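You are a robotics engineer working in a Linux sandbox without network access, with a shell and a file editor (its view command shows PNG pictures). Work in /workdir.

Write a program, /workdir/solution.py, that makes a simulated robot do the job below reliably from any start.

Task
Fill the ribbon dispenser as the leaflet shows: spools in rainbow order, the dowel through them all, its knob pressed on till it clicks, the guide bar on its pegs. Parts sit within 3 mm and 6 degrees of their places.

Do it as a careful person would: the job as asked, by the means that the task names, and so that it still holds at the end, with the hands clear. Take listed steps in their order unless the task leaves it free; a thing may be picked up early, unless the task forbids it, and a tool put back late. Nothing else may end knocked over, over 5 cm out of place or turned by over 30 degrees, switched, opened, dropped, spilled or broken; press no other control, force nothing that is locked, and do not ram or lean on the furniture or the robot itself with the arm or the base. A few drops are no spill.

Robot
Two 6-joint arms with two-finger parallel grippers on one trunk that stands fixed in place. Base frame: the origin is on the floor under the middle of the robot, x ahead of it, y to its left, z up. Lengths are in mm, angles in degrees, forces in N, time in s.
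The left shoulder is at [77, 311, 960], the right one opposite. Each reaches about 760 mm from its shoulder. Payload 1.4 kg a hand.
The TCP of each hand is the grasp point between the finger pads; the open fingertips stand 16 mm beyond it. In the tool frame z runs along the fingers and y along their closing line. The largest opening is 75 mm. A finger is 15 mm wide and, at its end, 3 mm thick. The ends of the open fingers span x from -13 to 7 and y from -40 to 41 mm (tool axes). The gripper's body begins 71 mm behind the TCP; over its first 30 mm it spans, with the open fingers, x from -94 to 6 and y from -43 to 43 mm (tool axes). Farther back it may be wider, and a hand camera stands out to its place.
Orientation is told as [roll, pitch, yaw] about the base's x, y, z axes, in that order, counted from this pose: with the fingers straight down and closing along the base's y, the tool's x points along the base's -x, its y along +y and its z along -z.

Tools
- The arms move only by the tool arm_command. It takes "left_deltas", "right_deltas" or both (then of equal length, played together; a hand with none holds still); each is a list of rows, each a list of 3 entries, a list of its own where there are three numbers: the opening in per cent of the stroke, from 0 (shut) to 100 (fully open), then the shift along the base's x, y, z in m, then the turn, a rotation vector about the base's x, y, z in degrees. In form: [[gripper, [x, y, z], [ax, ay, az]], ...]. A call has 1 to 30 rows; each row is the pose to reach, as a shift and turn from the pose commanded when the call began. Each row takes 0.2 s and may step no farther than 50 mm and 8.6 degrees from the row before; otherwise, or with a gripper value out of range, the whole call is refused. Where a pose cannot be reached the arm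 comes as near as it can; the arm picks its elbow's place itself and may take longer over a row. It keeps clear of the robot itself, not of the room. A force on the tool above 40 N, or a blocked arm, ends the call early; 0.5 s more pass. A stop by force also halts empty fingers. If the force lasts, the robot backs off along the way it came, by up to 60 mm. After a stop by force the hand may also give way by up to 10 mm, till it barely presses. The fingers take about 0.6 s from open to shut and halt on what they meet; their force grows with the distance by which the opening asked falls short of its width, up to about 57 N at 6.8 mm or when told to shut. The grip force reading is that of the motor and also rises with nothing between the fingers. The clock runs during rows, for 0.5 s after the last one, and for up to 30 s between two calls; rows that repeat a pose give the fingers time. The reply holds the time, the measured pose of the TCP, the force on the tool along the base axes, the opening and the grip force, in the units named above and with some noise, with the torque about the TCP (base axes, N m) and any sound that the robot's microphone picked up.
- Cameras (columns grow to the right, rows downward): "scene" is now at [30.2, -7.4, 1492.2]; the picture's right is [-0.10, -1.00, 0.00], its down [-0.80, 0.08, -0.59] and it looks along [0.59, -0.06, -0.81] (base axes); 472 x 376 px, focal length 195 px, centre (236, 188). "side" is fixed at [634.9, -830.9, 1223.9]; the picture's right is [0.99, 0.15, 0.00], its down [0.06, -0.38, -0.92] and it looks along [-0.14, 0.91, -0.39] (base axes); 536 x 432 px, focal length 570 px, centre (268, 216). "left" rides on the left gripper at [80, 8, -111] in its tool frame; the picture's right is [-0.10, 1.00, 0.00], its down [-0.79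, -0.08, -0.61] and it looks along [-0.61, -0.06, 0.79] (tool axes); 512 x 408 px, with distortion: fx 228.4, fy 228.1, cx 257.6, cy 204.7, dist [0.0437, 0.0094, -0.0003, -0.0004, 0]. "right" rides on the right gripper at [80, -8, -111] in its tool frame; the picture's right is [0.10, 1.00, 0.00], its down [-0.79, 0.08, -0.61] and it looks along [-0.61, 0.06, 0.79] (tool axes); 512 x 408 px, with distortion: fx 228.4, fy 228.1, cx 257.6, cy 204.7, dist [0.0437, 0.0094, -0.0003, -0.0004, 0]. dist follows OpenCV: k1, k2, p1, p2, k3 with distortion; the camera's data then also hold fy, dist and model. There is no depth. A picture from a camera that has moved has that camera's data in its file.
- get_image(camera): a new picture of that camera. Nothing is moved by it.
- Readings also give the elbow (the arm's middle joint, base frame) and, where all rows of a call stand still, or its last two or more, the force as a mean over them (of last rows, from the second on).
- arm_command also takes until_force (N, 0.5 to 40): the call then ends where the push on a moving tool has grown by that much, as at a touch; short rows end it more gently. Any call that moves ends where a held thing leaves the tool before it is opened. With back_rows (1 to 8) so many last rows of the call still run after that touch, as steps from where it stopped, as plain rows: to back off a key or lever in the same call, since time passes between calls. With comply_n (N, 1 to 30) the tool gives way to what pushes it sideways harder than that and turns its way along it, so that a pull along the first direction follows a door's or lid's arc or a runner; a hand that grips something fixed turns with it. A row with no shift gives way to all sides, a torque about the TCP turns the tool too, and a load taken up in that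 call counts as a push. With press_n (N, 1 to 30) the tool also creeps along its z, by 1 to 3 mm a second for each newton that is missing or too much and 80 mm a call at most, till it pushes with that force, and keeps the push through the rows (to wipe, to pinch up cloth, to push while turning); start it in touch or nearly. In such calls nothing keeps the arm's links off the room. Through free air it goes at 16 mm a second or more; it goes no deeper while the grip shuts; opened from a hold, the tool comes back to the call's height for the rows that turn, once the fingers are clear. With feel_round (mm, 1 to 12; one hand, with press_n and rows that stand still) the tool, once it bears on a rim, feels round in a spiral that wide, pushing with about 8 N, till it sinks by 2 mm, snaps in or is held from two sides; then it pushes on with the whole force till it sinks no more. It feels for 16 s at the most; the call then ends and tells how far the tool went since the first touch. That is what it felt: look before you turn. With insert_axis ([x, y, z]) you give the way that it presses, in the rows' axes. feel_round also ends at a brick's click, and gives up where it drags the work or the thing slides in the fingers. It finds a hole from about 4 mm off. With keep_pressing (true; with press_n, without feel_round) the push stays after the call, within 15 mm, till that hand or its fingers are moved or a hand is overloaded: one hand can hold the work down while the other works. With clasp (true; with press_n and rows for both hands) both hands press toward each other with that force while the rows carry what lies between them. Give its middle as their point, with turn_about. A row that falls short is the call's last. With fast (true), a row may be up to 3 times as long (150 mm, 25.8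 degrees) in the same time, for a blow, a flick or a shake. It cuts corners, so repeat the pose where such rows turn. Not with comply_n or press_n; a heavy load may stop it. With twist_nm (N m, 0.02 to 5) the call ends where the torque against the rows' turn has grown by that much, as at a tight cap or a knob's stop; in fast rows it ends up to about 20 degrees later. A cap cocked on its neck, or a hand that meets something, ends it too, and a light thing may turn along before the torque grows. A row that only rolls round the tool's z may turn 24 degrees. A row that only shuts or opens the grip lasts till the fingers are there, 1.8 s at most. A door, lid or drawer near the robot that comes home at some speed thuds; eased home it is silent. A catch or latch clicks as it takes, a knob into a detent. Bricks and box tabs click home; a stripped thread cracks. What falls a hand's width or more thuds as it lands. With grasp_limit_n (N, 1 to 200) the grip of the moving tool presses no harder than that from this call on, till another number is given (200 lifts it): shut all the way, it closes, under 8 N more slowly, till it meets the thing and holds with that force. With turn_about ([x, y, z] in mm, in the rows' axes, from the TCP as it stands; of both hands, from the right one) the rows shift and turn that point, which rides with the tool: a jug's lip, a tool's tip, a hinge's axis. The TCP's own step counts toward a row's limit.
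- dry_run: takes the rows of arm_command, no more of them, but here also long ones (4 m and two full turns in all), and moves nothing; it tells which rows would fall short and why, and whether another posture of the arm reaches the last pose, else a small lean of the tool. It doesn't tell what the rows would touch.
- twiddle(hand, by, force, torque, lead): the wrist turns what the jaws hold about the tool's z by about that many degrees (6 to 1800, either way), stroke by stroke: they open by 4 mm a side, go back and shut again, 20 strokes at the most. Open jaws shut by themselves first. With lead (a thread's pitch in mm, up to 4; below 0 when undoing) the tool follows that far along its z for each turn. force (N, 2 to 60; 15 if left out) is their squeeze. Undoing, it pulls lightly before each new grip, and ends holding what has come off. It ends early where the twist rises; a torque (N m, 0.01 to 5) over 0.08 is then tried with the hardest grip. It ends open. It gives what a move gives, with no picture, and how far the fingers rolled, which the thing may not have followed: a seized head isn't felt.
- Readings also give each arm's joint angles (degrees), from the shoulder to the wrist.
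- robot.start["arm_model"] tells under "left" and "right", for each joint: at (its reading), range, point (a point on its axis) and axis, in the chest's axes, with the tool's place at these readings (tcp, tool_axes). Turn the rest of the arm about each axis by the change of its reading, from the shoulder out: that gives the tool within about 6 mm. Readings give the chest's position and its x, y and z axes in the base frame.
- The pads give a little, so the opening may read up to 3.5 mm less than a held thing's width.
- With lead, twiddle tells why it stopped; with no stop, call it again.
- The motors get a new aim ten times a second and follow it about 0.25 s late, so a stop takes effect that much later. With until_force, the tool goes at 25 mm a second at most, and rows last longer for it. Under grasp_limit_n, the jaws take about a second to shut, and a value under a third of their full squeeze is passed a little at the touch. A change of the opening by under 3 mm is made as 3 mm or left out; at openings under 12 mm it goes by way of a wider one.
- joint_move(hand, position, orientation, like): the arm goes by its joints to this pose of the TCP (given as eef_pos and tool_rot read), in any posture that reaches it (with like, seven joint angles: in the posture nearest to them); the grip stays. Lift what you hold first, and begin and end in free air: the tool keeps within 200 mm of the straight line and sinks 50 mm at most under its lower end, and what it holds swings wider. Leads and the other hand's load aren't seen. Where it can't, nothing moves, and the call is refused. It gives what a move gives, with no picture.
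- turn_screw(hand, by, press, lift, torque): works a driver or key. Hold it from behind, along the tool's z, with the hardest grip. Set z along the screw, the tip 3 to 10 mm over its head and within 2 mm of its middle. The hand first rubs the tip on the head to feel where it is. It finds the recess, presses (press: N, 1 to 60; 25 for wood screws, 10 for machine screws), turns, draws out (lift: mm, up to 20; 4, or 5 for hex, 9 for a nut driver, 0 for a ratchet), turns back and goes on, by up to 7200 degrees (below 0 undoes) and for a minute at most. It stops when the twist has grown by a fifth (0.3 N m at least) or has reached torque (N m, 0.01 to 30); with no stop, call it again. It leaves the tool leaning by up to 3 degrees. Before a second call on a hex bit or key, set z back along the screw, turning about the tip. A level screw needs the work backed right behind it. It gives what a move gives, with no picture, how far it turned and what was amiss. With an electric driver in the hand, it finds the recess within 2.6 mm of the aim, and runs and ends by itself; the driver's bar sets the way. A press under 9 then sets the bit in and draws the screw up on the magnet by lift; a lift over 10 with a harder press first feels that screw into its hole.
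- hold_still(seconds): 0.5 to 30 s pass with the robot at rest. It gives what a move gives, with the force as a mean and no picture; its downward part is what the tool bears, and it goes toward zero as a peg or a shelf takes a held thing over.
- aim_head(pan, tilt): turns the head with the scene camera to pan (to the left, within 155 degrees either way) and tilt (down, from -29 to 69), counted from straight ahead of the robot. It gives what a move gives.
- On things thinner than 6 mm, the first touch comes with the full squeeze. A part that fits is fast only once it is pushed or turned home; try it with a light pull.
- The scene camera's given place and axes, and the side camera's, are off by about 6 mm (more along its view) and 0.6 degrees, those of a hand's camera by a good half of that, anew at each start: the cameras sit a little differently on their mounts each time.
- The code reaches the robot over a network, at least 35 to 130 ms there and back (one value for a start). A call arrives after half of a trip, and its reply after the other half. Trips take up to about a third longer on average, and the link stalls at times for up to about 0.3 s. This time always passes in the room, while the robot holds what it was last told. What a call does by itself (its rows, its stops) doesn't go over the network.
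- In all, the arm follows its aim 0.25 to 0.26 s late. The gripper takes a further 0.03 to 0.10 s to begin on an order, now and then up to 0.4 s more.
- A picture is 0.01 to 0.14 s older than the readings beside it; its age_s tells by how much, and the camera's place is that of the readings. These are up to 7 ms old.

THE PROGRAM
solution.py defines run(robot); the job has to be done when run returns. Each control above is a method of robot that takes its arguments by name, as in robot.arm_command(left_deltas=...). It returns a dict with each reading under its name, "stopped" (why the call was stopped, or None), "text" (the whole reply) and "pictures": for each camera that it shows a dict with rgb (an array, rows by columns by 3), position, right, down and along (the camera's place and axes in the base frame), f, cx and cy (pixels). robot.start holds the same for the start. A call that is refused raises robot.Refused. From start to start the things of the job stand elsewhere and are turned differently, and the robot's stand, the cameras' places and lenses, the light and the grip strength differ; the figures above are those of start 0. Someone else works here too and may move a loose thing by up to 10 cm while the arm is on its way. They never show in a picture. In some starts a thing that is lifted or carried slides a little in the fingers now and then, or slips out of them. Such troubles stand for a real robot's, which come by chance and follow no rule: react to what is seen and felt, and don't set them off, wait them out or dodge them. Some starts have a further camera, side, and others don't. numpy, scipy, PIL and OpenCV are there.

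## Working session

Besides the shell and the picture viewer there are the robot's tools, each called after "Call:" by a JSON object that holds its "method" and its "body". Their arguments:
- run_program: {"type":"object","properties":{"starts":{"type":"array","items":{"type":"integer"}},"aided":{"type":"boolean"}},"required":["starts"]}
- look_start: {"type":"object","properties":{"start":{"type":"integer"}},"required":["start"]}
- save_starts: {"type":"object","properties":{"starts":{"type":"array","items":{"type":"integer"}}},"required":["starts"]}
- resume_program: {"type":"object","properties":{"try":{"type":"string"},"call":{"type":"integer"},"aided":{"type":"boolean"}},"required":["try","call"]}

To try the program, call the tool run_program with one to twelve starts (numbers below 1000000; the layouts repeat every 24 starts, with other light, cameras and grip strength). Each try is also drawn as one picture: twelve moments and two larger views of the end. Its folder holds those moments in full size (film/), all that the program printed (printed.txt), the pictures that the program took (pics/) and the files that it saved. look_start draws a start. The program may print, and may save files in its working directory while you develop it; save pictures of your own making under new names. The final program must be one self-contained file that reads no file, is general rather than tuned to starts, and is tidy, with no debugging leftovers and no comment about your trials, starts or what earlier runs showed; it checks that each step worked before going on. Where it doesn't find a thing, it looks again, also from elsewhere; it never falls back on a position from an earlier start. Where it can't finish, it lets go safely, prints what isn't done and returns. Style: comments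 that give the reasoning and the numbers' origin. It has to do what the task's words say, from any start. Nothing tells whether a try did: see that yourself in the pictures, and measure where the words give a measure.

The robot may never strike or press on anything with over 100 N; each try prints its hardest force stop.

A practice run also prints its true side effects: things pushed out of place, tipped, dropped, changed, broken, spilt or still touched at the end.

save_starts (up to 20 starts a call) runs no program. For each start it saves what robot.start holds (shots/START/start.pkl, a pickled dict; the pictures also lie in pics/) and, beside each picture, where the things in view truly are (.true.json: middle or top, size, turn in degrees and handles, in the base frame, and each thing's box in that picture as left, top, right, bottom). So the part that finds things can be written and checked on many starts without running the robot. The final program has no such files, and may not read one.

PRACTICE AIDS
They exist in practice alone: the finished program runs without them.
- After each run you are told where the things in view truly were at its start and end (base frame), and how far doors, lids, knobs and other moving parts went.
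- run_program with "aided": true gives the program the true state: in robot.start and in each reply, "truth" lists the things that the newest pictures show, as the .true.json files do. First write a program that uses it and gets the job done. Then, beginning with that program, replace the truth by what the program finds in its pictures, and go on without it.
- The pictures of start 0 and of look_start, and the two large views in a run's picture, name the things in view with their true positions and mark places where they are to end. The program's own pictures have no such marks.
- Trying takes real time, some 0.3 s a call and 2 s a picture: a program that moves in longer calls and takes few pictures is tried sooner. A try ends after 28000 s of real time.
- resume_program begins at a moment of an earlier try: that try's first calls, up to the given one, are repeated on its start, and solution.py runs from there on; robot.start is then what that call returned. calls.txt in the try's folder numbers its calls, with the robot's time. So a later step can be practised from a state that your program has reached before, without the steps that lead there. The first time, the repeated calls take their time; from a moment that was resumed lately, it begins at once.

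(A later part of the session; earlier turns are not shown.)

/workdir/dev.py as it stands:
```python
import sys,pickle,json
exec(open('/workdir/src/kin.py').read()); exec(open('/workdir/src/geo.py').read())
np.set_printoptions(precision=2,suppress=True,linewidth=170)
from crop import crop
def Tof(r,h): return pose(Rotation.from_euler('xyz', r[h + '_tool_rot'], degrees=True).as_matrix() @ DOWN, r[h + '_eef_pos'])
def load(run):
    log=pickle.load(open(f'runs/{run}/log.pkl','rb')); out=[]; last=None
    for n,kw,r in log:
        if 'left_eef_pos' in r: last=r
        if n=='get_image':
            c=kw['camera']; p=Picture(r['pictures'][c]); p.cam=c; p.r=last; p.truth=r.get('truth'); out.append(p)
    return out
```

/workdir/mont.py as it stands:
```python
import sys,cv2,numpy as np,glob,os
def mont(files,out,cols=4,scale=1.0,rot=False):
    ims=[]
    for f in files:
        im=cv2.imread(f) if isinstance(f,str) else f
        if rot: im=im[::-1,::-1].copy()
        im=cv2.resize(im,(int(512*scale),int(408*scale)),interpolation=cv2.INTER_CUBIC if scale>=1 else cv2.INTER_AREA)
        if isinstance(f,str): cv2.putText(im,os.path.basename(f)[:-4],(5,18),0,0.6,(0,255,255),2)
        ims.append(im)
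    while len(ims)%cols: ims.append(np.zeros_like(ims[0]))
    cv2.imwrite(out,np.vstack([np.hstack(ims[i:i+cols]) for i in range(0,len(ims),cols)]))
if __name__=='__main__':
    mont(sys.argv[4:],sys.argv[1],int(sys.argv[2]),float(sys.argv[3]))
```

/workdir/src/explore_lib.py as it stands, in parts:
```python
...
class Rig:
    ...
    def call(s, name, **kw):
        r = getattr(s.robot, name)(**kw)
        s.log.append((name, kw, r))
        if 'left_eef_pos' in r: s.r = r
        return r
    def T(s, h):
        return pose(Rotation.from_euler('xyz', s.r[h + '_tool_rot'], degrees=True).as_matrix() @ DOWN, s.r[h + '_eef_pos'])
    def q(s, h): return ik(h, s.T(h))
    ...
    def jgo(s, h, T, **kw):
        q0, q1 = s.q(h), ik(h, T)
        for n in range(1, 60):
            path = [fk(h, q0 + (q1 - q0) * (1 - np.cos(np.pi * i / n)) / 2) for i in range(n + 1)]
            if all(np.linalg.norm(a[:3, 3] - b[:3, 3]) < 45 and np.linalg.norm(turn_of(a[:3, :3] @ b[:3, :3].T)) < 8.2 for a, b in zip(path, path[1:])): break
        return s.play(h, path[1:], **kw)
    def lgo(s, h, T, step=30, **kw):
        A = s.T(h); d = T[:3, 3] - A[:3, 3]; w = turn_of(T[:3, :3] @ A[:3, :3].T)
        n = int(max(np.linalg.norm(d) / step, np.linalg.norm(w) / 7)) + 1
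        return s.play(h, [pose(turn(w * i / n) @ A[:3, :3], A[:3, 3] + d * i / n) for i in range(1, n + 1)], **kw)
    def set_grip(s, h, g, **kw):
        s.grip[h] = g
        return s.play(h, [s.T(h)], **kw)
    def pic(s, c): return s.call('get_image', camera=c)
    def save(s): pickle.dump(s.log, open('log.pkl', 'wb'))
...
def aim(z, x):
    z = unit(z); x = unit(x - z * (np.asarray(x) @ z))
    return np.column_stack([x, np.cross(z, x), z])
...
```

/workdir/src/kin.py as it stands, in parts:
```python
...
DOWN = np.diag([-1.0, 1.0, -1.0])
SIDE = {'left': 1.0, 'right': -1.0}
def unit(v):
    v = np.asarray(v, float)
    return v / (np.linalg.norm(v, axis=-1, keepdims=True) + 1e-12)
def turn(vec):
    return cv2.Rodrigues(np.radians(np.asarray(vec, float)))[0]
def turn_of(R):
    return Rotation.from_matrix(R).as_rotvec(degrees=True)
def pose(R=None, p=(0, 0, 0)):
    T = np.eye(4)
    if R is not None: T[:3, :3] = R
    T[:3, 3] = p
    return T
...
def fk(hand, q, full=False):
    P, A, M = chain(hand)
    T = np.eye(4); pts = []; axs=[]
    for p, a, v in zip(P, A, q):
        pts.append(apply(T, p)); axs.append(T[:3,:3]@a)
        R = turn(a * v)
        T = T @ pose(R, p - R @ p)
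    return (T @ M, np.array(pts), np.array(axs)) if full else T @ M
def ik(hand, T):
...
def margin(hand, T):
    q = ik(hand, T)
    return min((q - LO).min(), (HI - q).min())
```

```bash
cd /workdir && cat > t.py <<'E'
from armfit import *
log=pickle.load(open('runs/005_start0/log.pkl','rb'))
cmd={h:Tof(log[0][2],h) for h in SIDE}
k=0;D={h:[] for h in SIDE}
for n,kw,r in log:
    if n=='arm_command':
        h='left' if 'left_deltas' in kw else 'right'
        d=kw[h+'_deltas']; q0=ik(h,cmd[h])
        cmd[h]=pose(turn(d[-1][2])@cmd[h][:3,:3],cmd[h][:3,3]+np.array(d[-1][1])*1000)
        qc=ik(h,cmd[h]); qm=ik(h,Tof(r,h)); k+=1
        D[h].append(np.r_[len(d),qc-q0,qm-qc])
        if h=='left' and (k<16 or 44<k<70): print(len(d),qc-q0,qm-qc,Tof(r,h)[:3,3]-cmd[h][:3,3])
for h in SIDE:
    A=np.array(D[h]); big=A[A[:,0]>3]; sm=A[A[:,0]==2]
    print(h,'big mean',big[:,7:].mean(0),'sd',big[:,7:].std(0),'dir',(big[:,7:]*np.sign(big[:,1:7])).mean(0)); print('small',sm[:,7:].min(0),sm[:,7:].max(0))
E
python3 t.py
```

```text
14 [ 31.53  20.1  -14.54 -14.97 -21.8  -28.  ] [-0.15 -0.64  0.64 -0.04  0.26  0.45] [-2.8   1.52  1.16]
9 [ 22.86  19.67 -29.13   0.67  -0.11  -1.45] [-0.09 -0.26 -0.2   0.24 -0.05  0.4 ] [-0.    0.54  3.07]
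5 [  9.14   8.41  -9.38   4.92  13.04 -10.26] [-0.23 -0.24  0.17 -0.1  -0.31  0.09] [0.52 1.06 1.21]
3 [-0.79  3.82 -8.01  4.32 -0.98  7.81] [ 0.13  0.21 -0.84  0.41  0.05 -0.11] [ 0.68 -1.54  2.15]
2 [-1.9   1.8  -6.58  6.85 -2.53 -4.79] [ 0.1  -0.76  1.2  -0.96  0.48  0.23] [0.66 0.16 1.45]
3 [ -7.74   2.82  -6.94   8.08 -13.73 -14.82] [-0.07 -2.02  3.17 -1.7   0.31  0.17] [-0.62  1.91  3.24]
6 [ 11.44 -10.94  20.18 -12.63  20.36  -4.14] [-0.14 -0.34  1.52 -0.68 -0.27  0.42] [-2.43  1.99 -4.59]
3 [  0.64  -1.84  12.35 -16.91  -1.05  14.49] [-0.1   0.01  0.35  0.1   0.15 -0.22] [-0.94  2.2  -2.04]
5 [ -5.85 -19.25  29.03 -16.31  -8.65 -20.38] [ 0.38  0.82 -0.54  0.38  0.41  0.45] [-0.86 -1.84 -4.44]
6 [-14.52  15.48 -22.18  20.55 -27.02  -9.88] [ 0.11 -0.14 -0.07  0.12  0.47 -0.07] [0.09 0.27 0.83]
12 [24.39  3.6  -9.11 -4.5  48.8  61.63] [-0.23 -0.19  0.09  0.06 -0.51 -0.44] [0.36 0.9  0.81]
12 [-26.96  10.75 -17.    28.87  -8.2   25.99] [ 0.06  0.13 -0.49  0.01  0.21 -0.39] [1.82 0.14 0.78]
2 [ 1.5  -4.53  9.3  -6.72  3.07  2.97] [-0.38  1.51 -1.14  0.52 -0.42 -0.31] [ 0.44  1.91 -6.79]
8 [ 16.95  -8.05  11.9  -15.81 -16.52  -0.76] [-0.12  1.08 -1.04  0.65  0.33  0.19] [ 1.25  1.39 -4.06]
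9 [-11.78  -9.83  -2.89  -8.32  14.8   16.71] [ 0.26  1.04 -0.41  0.22  0.05 -0.27] [ 0.17 -2.16 -7.09]
2 [-0.05  0.18 -0.31  0.13 -0.03 -0.04] [ 0.27 -0.42 -0.04  0.29  0.3   0.18] [-0.54 -1.57  3.28]
2 [-0.05  0.18 -0.31  0.13 -0.03 -0.04] [ 0.3  -0.57  0.25  0.15  0.32  0.2 ] [-1.44 -1.47  3.18]
2 [-0.05  0.18 -0.31  0.13 -0.03 -0.04] [ 0.33 -0.51  0.31  0.03  0.34  0.22] [-1.54 -1.67  2.58]
2 [-0.05  0.18 -0.31  0.14 -0.03 -0.04] [ 0.33 -0.44  0.36 -0.1   0.34  0.22] [-1.54 -1.67  1.88]
2 [ 0.05 -0.18  0.31 -0.14  0.03  0.04] [ 0.28 -0.26  0.05  0.04  0.31  0.18] [-0.54 -1.67  1.88]
2 [ 0.05 -0.18  0.31 -0.13  0.03  0.04] [ 0.25 -0.13 -0.2   0.16  0.35  0.24] [ 0.36 -1.57  1.98]
2 [ 0.05 -0.18  0.31 -0.13  0.03  0.04] [ 0.06  0.06 -0.15  0.2   0.14  0.08] [ 0.06 -0.17 -0.22]
2 [ 0.05 -0.18  0.31 -0.13  0.03  0.04] [ 0.11  0.23  0.14 -0.04  0.18  0.05] [-1.14 -0.07 -3.02]
2 [ 0.05 -0.18  0.31 -0.13  0.03  0.04] [ 0.06  0.39 -0.13  0.08  0.16  0.02] [-0.24 -0.07 -3.02]
2 [ 0.05 -0.18  0.31 -0.13  0.03  0.04] [ 0.03  0.32  0.05  0.05  0.1  -0.02] [-0.94  0.43 -3.52]
2 [ 0.05 -0.17  0.3  -0.13  0.03  0.04] [ 0.01  0.26  0.09  0.08  0.09 -0.03] [-1.04  0.63 -3.22]
2 [ 0.05 -0.17  0.3  -0.13  0.03  0.04] [-0.04  0.43 -0.22  0.21  0.06 -0.07] [-0.04  0.63 -3.22]
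2 [ 0.05 -0.17  0.3  -0.13  0.03  0.04] [-0.05  0.28 -0.11  0.26  0.06 -0.08] [-0.44  0.83 -2.62]
2 [ 0.05 -0.17  0.3  -0.13  0.03  0.04] [-0.17  0.3  -0.22  0.25  0.08 -0.09] [ 0.66  1.73 -2.12]
2 [ 0.05 -0.17  0.3  -0.13  0.03  0.04] [-0.05  0.31 -0.14  0.18  0.03 -0.16] [-0.14  0.63 -2.42]
2 [ 0.05 -0.17  0.3  -0.13  0.03  0.04] [-0.09  0.3  -0.1   0.14  0.01 -0.19] [-0.14  0.93 -2.52]
2 [-0.05  0.17 -0.3   0.13 -0.03 -0.04] [-0.04  0.12  0.2   0.01  0.04 -0.15] [-1.14  0.93 -2.52]
2 [-0.05  0.17 -0.3   0.13 -0.03 -0.04] [-0.   -0.04  0.48 -0.11  0.06 -0.12] [-2.04  1.03 -2.52]
2 [-0.05  0.17 -0.3   0.13 -0.03 -0.04] [ 0.04 -0.2   0.75 -0.22  0.08 -0.08] [-2.94  1.03 -2.52]
2 [-0.05  0.17 -0.3   0.13 -0.03 -0.04] [ 0.01 -0.33  0.64 -0.37  0.12 -0.04] [-1.44  0.83 -0.12]
2 [-0.05  0.17 -0.3   0.13 -0.03 -0.04] [ 0.04 -0.47  0.6  -0.39  0.2  -0.01] [-0.94  0.63  1.38]
2 [-0.05  0.17 -0.3   0.13 -0.03 -0.04] [-0.01 -0.39  0.64 -0.63  0.13  0.01] [-0.44  0.73  1.08]
2 [-0.12 -0.07  0.12 -0.05 -0.07 -0.1 ] [ 0.07 -0.31  0.37 -0.32  0.22  0.02] [-0.34  0.13  1.18]
2 [-0.12 -0.07  0.12 -0.05 -0.07 -0.1 ] [ 0.13 -0.19  0.24 -0.32  0.32  0.15] [ 0.06 -0.37  0.88]
2 [-0.12 -0.07  0.12 -0.05 -0.07 -0.1 ] [ 0.08 -0.23  0.16 -0.29  0.32  0.11] [ 0.66 -0.07  1.68]
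left big mean [ 0.05  0.02 -0.22  0.19  0.08  0.01] sd [0.19 0.48 0.74 0.53 0.3  0.28] dir [-0.13 -0.29 -0.16 -0.1  -0.21 -0.2 ]
small [-0.38 -0.76 -1.14 -0.96 -0.42 -0.39] [0.33 1.51 1.2  0.53 0.48 0.25]
right big mean [-0.12 -0.15  0.28 -0.13 -0.04 -0.21] sd [0.25 0.5  0.73 0.54 0.3  0.37] dir [-0.19 -0.28 -0.18 -0.26 -0.22 -0.21]
small [-0.5  -0.72 -0.45 -1.   -0.43 -1.03] [0.41 0.49 1.08 0.48 0.3  0.17]
```

```bash
cd /workdir && cat > src/exp2.py <<'E'
def run(robot):
    g = Rig(robot); rng = np.random.default_rng(1); h='left'
    np.set_printoptions(precision=2,suppress=True,linewidth=170)
    T0 = pose(aim([0.45, -0.2, -0.8], np.array([0, 1., 0])), [550, 50, 840])
    cmd=[g.T(h)]
    def play(path,**kw):
        ref=cmd[0]
        rows=[[100,((T[:3,3]-ref[:3,3])/1000).tolist(),turn_of(T[:3,:3]@ref[:3,:3].T).tolist()] for T in path]
        g.call('arm_command',left_deltas=rows,**kw); cmd[0]=path[-1]
    def err(T): return np.r_[g.T(h)[:3,3]-T[:3,3],g.q(h)-ik(h,T)]
    def line(A,B,n): 
        w=turn_of(B[:3,:3]@A[:3,:3].T); return [pose(turn(w*i/n)@A[:3,:3],A[:3,3]+(B[:3,3]-A[:3,3])*i/n) for i in range(1,n+1)]
    q0,q1=ik(h,cmd[0]),ik(h,T0)
    play([fk(h,q0+(q1-q0)*i/28) for i in range(1,29)])
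    print('creep')
    for k in range(5): print(err(T0)); g.call('hold_still',seconds=1.0)
    for k in range(4): play([T0]*3); print(err(T0))
    def away():
        A=pose(turn(rng.normal(0,2,3))@T0[:3,:3],T0[:3,3]+unit(rng.normal(0,1,3))*25); play(line(cmd[0],A,3))
    for name in ['plain','slow','dither1','dither2','dither3','above']:
        E=[]
        for k in range(7):
            away()
            if name=='plain': play(line(cmd[0],T0,2)+[T0]*2)
            if name=='slow': play(line(cmd[0],T0,14)+[T0]*2)
            if name=='above':
                A=pose(T0[:3,:3],T0[:3,3]+[0,0,20]); play(line(cmd[0],A,3)+line(A,T0,8)+[T0])
            if name.startswith('dither'):
                amp=np.array([.6,.8,1.2,1,.8,.8])*np.array([1,1,-1,1,1,1] if name!='dither3' else [1,1,1,1,1,1])
                seq=[1,-.9,.8,-.7,.6,-.5,.45,-.4,.35,-.3,.2,-.1] if name=='dither1' else np.repeat([1,-.8,.65,-.5,.4,-.3,.2],2)
                play(line(cmd[0],T0,2)+[fk(h,q1+amp*a) for a in seq]+[T0]*2)
            E.append(err(T0))
        E=np.array(E); print(name,'mean',E.mean(0),'sd',E.std(0))
    for gain in (1,0.6):
      for k in range(5):
        away(); play(line(cmd[0],T0,3)+[T0]); out=[]
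        for it in range(7):
            M=g.T(h); out.append(np.linalg.norm(M[:3,3]-T0[:3,3]))
            play([pose(turn(gain*turn_of(T0[:3,:3]@M[:3,:3].T))@cmd[0][:3,:3],cmd[0][:3,3]+gain*(T0[:3,3]-M[:3,3]))]*2)
        print(gain,np.array(out))
    print(robot.dry_run(left_deltas=[[100,[0.3,0,0],[0,0,0]]]))
    g.save()
E
cat src/kin.py src/explore_lib.py src/exp2.py > solution.py
```

```text
(no output)
```

Call:
{"method": "run_program", "body": {"starts": [0]}}

```text
start 0: the program ran to its end; ended at 302 s after 185 calls; force stops 0; side effects: none; picture: runs/006_start0/film.png
truly, at the start (base frame, mm): dispenser cradle middle [554.0, 48.0, 773.0], turned -107.0 degrees; red satin spool middle [529.0, -202.0, 774.0], turned -166.0 degrees; orange satin spool middle [478.0, 309.0, 774.0], turned -180.0 degrees; yellow satin spool middle [478.0, 201.0, 774.0], turned 0.0 degrees; green satin spool middle [516.0, -150.0, 774.0], turned 13.0 degrees; blue satin spool middle [478.0, 255.0, 774.0], turned 180.0 degrees; purple satin spool middle [541.0, -255.0, 774.0], turned 13.0 degrees; spool dowel middle [710.0, -91.0, 759.0], turned -68.0 degrees; guide bar middle [456.0, 40.0, 750.0], turned -76.0 degrees; end knob middle [599.0, 302.0, 750.0], turned 172.0 degrees; grooved post middle [577.0, -548.0, 814.0], turned -79.0 degrees; spool holder middle [478.0, 255.0, 749.0], turned -90.0 degrees; grooved post middle [629.0, -538.0, 814.0], turned -79.0 degrees; spool holder middle [529.0, -202.0, 749.0], turned -77.0 degrees; grooved post middle [680.0, -528.0, 814.0], turned -79.0 degrees; post stand middle [654.0, -533.0, 751.0], turned 11.0 degrees
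truly, at the end (base frame, mm): dispenser cradle middle [554.0, 48.0, 773.0], turned -107.0 degrees; red satin spool middle [529.0, -202.0, 774.0], turned -166.0 degrees; orange satin spool middle [478.0, 309.0, 774.0], turned -180.0 degrees; yellow satin spool middle [478.0, 201.0, 774.0], turned 0.0 degrees; green satin spool middle [516.0, -150.0, 774.0], turned 13.0 degrees; blue satin spool middle [478.0, 255.0, 774.0], turned 180.0 degrees; purple satin spool middle [541.0, -255.0, 774.0], turned 13.0 degrees; spool dowel middle [710.0, -91.0, 759.0], turned -68.0 degrees; guide bar middle [456.0, 40.0, 750.0], turned -76.0 degrees; end knob middle [599.0, 302.0, 750.0], turned 172.0 degrees; spool holder middle [478.0, 255.0, 749.0], turned -90.0 degrees; dowel rest middle [709.0, -94.0, 751.0], turned -95.0 degrees; spool holder middle [529.0, -202.0, 749.0], turned -77.0 degrees; ribbon dispenser leaflet middle [862.0, 156.0, 873.0], turned -70.0 degrees; grooved post middle [577.0, -548.0, 814.0], turned -79.0 degrees; grooved post middle [629.0, -538.0, 814.0], turned -79.0 degrees
creep
[ 1.5   2.    0.8  -0.31  0.13 -0.55  0.58 -0.14  0.14]
[ 0.8   0.9   0.8  -0.17  0.11 -0.51  0.57 -0.12  0.18]
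[ 0.8   0.9   0.8  -0.17  0.11 -0.51  0.57 -0.12  0.18]
[ 0.8   0.9   0.8  -0.17  0.11 -0.51  0.57 -0.12  0.18]
[ 0.8   0.8   0.7  -0.17  0.11 -0.49  0.54 -0.18  0.09]
[ 0.8   0.8   0.7  -0.17  0.11 -0.49  0.54 -0.18  0.09]
[ 0.8   0.8   0.7  -0.17  0.11 -0.49  0.54 -0.18  0.09]
[ 0.8   0.8   0.7  -0.17  0.11 -0.49  0.54 -0.18  0.09]
[ 0.8   0.8   0.7  -0.17  0.11 -0.49  0.54 -0.18  0.09]
plain mean [-0.23  0.19 -2.16 -0.04  0.16  0.2  -0.3  -0.11  0.06] sd [1.11 1.45 2.19 0.19 0.32 0.26 0.38 0.23 0.3 ]
slow mean [-0.67  0.34 -1.89 -0.01  0.09  0.22 -0.16 -0.06 -0.01] sd [0.5  1.71 2.61 0.19 0.4  0.35 0.27 0.31 0.25]
dither1 mean [-0.5   0.44 -1.41 -0.01  0.07  0.15 -0.08 -0.   -0.01] sd [0.46 0.3  0.6  0.06 0.12 0.19 0.24 0.08 0.07]
dither2 mean [-0.51  0.24 -1.1  -0.01  0.08  0.03  0.06 -0.06  0.01] sd [0.55 0.26 1.18 0.05 0.07 0.23 0.23 0.12 0.08]
dither3 mean [-1.29  0.46 -1.94  0.03 -0.    0.4  -0.21  0.    0.06] sd [0.88 0.68 1.69 0.04 0.24 0.32 0.27 0.08 0.1 ]
above mean [ 0.84 -1.1   4.73  0.01 -0.4  -0.28  0.27 -0.11  0.08] sd [0.29 1.03 0.59 0.1  0.18 0.25 0.19 0.23 0.13]
1 [2.16 1.21 1.87 1.53 0.64 0.46 0.99]
1 [2.86 1.56 1.18 0.3  0.3  0.3  0.69]
1 [4.16 1.63 2.03 1.51 1.7  1.28 0.88]
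1 [3.97 2.94 0.63 3.72 1.81 1.74 2.66]
1 [7.01 2.82 2.81 0.62 0.73 2.41 0.91]
0.6 [2.88 1.32 1.19 1.35 1.24 1.24 0.97]
0.6 [0.42 0.22 1.3  2.   1.17 1.27 0.47]
0.6 [2.2  1.37 1.15 0.49 0.54 0.67 0.67]
0.6 [2.77 0.9  1.02 3.8  3.46 1.77 1.12]
0.6 [3.   3.52 0.42 0.33 0.33 0.33 0.24]
{'stopped': None, 'text': 'left hand would fall short: row 1 (row 1: the arm is stretched; short by 198.0 mm and 0.0 degrees; no clear posture reaches the last pose from here)', 'left hand would fall short': 'row 1 (row 1: the arm is stretched; short by 198.0 mm and 0.0 degrees; no clear posture reaches the last pose from here)', 'pictures': {}}
```

```bash
cd /workdir; cat runs/006*/printed.txt | cut -c1-400
```

```text
creep
[ 1.5   2.    0.8  -0.31  0.13 -0.55  0.58 -0.14  0.14]
[ 0.8   0.9   0.8  -0.17  0.11 -0.51  0.57 -0.12  0.18]
[ 0.8   0.9   0.8  -0.17  0.11 -0.51  0.57 -0.12  0.18]
[ 0.8   0.9   0.8  -0.17  0.11 -0.51  0.57 -0.12  0.18]
[ 0.8   0.8   0.7  -0.17  0.11 -0.49  0.54 -0.18  0.09]
[ 0.8   0.8   0.7  -0.17  0.11 -0.49  0.54 -0.18  0.09]
[ 0.8   0.8   0.7  -0.17  0.11 -0.49  0.54 -0.18  0.09]
[ 0.8   0.8   0.7  -0.17  0.11 -0.49  0.54 -0.18  0.09]
[ 0.8   0.8   0.7  -0.17  0.11 -0.49  0.54 -0.18  0.09]
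plain mean [-0.23  0.19 -2.16 -0.04  0.16  0.2  -0.3  -0.11  0.06] sd [1.11 1.45 2.19 0.19 0.32 0.26 0.38 0.23 0.3 ]
slow mean [-0.67  0.34 -1.89 -0.01  0.09  0.22 -0.16 -0.06 -0.01] sd [0.5  1.71 2.61 0.19 0.4  0.35 0.27 0.31 0.25]
dither1 mean [-0.5   0.44 -1.41 -0.01  0.07  0.15 -0.08 -0.   -0.01] sd [0.46 0.3  0.6  0.06 0.12 0.19 0.24 0.08 0.07]
dither2 mean [-0.51  0.24 -1.1  -0.01  0.08  0.03  0.06 -0.06  0.01] sd [0.55 0.26 1.18 0.05 0.07 0.23 0.23 0.12 0.08]
dither3 mean [-1.29  0.46 -1.94  0.03 -0.    0.4  -0.21  0.    0.06] sd [0.88 0.68 1.69 0.04 0.24 0.32 0.27 0.08 0.1 ]
above mean [ 0.84 -1.1   4.73  0.01 -0.4  -0.28  0.27 -0.11  0.08] sd [0.29 1.03 0.59 0.1  0.18 0.25 0.19 0.23 0.13]
1 [2.16 1.21 1.87 1.53 0.64 0.46 0.99]
1 [2.86 1.56 1.18 0.3  0.3  0.3  0.69]
1 [4.16 1.63 2.03 1.51 1.7  1.28 0.88]
1 [3.97 2.94 0.63 3.72 1.81 1.74 2.66]
1 [7.01 2.82 2.81 0.62 0.73 2.41 0.91]
0.6 [2.88 1.32 1.19 1.35 1.24 1.24 0.97]
0.6 [0.42 0.22 1.3  2.   1.17 1.27 0.47]
0.6 [2.2  1.37 1.15 0.49 0.54 0.67 0.67]
0.6 [2.77 0.9  1.02 3.8  3.46 1.77 1.12]
0.6 [3.   3.52 0.42 0.33 0.33 0.33 0.24]
{'stopped': None, 'text': 'left hand would fall short: row 1 (row 1: the arm is stretched; short by 198.0 mm and 0.0 degrees; no clear posture reaches the last pose from here)', 'left hand would fall short': 'row 1 (row 1: the arm is stretched; short by 198.0 mm and 0.0 degrees; no clear posture reaches the last pose from here)', 'pictures': {}}
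```

```bash
cd /workdir && cat > src/exp3.py <<'E'
def run(robot):
    g = Rig(robot); rng = np.random.default_rng(1)
    np.set_printoptions(precision=2,suppress=True,linewidth=170)
    # left hand shows itself, right hand looks
    c=np.array([470,40,1000.])
    R=aim([0.5,0.86,0.05],np.array([0,0,1.]))
    best=None
    for k in range(3000):
        z=unit(np.array([rng.uniform(0.2,1),rng.uniform(0.2,1),rng.uniform(-.3,.3)])); R=aim(z,rng.normal(0,1,3)); d=270
        T=pose(R,c-R@[80-0.2*d,0,d-111])
        m=margin('right',T)
        if best is None or m>best[0]: best=(m,T)
    print(best); g.jgo('right',best[1])
    g.set_grip('right',0)
    for op in (100,22):
      g.grip['left']=op
      for yaw in (-140,-100,-65,-30,10,50,80) if op==100 else (50,-30,-100):
        R=turn([0,0,yaw])@DOWN
        T=pose(R,c+[-30,50,-70]+R@[44,0,0]); print(ik('left',T))
        g.jgo('left',T,rest=3); g.pic('right'); g.pic('side')
    g.jgo('right',pose(DOWN,[300,-400,960]))
    # push the cradle's left plate along its axis with shut fingers
    g.grip['left']=0
    ax=np.array([np.cos(np.radians(-106.6)),np.sin(np.radians(-106.6)),0]); ay=np.cross([0,0,1],ax)
    R=aim(unit(ax*0.45+ay*0.2+[0,0,-1]),np.array([-1,0,0.]))
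    p=np.array([554,48,740])+ay*11
    g.jgo('left',pose(R,p-ax*125+[0,0,120])); print(g.q('left'))
    g.lgo('left',pose(R,p-ax*125+[0,0,50]),step=15); g.pic('left')
    for k in range(12):
        r=g.call('arm_command',left_deltas=[[0,(ax*0.008*(i+1)/2).tolist(),[0,0,0]] for i in range(2)]+[[0,(ax*0.008).tolist(),[0,0,0]]]*2)
        print((g.T('left')[:3,3]-p)@ax,r['left_wrist_force'],r['stopped'])
        if np.linalg.norm(r['left_wrist_force'])>15: break
    g.pic('left')
    T=g.T('left'); g.lgo('left',pose(R,T[:3,3]-ax*30+[0,0,80])); g.pic('side')
    g.save()
E
cat src/kin.py src/explore_lib.py src/exp3.py > solution.py
```

```text
(no output)
```

Call:
{"method": "run_program", "body": {"starts": [0]}}

```text
start 0: the program ran to its end; ended at 71 s after 51 calls; force stops 0; side effects: none; picture: runs/007_start0/film.png
truly, at the start (base frame, mm): dispenser cradle middle [554.0, 48.0, 773.0], turned -107.0 degrees; red satin spool middle [529.0, -202.0, 774.0], turned -166.0 degrees; orange satin spool middle [478.0, 309.0, 774.0], turned -180.0 degrees; yellow satin spool middle [478.0, 201.0, 774.0], turned 0.0 degrees; green satin spool middle [516.0, -150.0, 774.0], turned 13.0 degrees; blue satin spool middle [478.0, 255.0, 774.0], turned 180.0 degrees; purple satin spool middle [541.0, -255.0, 774.0], turned 13.0 degrees; spool dowel middle [710.0, -91.0, 759.0], turned -68.0 degrees; guide bar middle [456.0, 40.0, 750.0], turned -76.0 degrees; end knob middle [599.0, 302.0, 750.0], turned 172.0 degrees; grooved post middle [577.0, -548.0, 814.0], turned -79.0 degrees; spool holder middle [478.0, 255.0, 749.0], turned -90.0 degrees; grooved post middle [629.0, -538.0, 814.0], turned -79.0 degrees; spool holder middle [529.0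, -202.0, 749.0], turned -77.0 degrees; grooved post middle [680.0, -528.0, 814.0], turned -79.0 degrees; post stand middle [654.0, -533.0, 751.0], turned 11.0 degrees
truly, at the end (base frame, mm): dispenser cradle middle [554.0, 48.0, 773.0], turned -107.0 degrees; red satin spool middle [529.0, -202.0, 774.0], turned -166.0 degrees; orange satin spool middle [478.0, 309.0, 774.0], turned -180.0 degrees; yellow satin spool middle [478.0, 201.0, 774.0], turned 0.0 degrees; green satin spool middle [516.0, -150.0, 774.0], turned 13.0 degrees; blue satin spool middle [478.0, 255.0, 774.0], turned 180.0 degrees; purple satin spool middle [541.0, -255.0, 774.0], turned 13.0 degrees; spool dowel middle [710.0, -91.0, 759.0], turned -68.0 degrees; guide bar middle [456.0, 40.0, 750.0], turned -76.0 degrees; end knob middle [599.0, 302.0, 750.0], turned 172.0 degrees; spool holder middle [478.0, 255.0, 749.0], turned -90.0 degrees; dowel rest middle [709.0, -94.0, 751.0], turned -95.0 degrees; ribbon dispenser leaflet middle [862.0, 156.0, 873.0], turned -70.0 degrees; spool holder middle [529.0, -202.0, 749.0], turned -77.0 degrees; grooved post middle [577.0, -548.0, 814.0], turned -79.0 degrees; grooved post middle [629.0, -538.0, 814.0], turned -79.0 degrees
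(np.float64(66.07295106107429), array([[  -0.46,   -0.6 ,    0.65,  378.24],
       [  -0.19,    0.78,    0.59,  -49.24],
       [  -0.87,    0.15,   -0.47, 1097.84],
       [   0.  ,    0.  ,    0.  ,    1.  ]]))
[  28.93   37.83   65.52   76.65   90.   -111.07]
[ 28.93  37.83  65.52  76.65  90.   -71.07]
[ 28.93  37.83  65.52  76.65  90.   -36.07]
[28.93 37.83 65.52 76.65 90.   -1.07]
[28.93 37.83 65.52 76.65 90.   38.93]
[28.93 37.83 65.52 76.65 90.   78.93]
[ 28.93  37.83  65.52  76.65  90.   108.93]
[28.93 37.83 65.52 76.65 90.   78.93]
[28.93 37.83 65.52 76.65 90.   -1.07]
[ 28.93  37.83  65.52  76.65  90.   -71.07]
[ 6.4  31.66 60.05 34.93 65.02  7.86]
-119.2572674130419 [0.9, -0.4, -1.0] None
-110.75676533704271 [1.3, -0.1, 0.9] None
-101.95213180412308 [1.6, 0.4, 0.5] None
-94.01541380302574 [1.9, -0.3, -0.1] None
-85.38581010041825 [2.0, 0.3, -0.1] None
-78.28771411202035 [-1.5, -0.3, 0.0] None
-69.3301106481732 [0.1, 1.1, 0.2] None
-63.06774454498804 [1.0, -0.2, 0.2] None
-55.5863195268041 [0.6, -0.6, 1.6] None
-46.29601576929601 [1.0, -0.2, 1.0] None
-38.40269288458554 [1.5, -0.3, -0.5] None
-30.45404073132863 [2.0, -0.2, -0.2] None
```

```bash
cd /workdir; P=$(ls -d runs/007*)/pics; python3 mont.py pics/m.png 4 0.9 $(ls $P/*_right.png | tail -n +2) $(ls $P/*_side.png | sed -n '3p;7p')
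```

```text
(no output)
```

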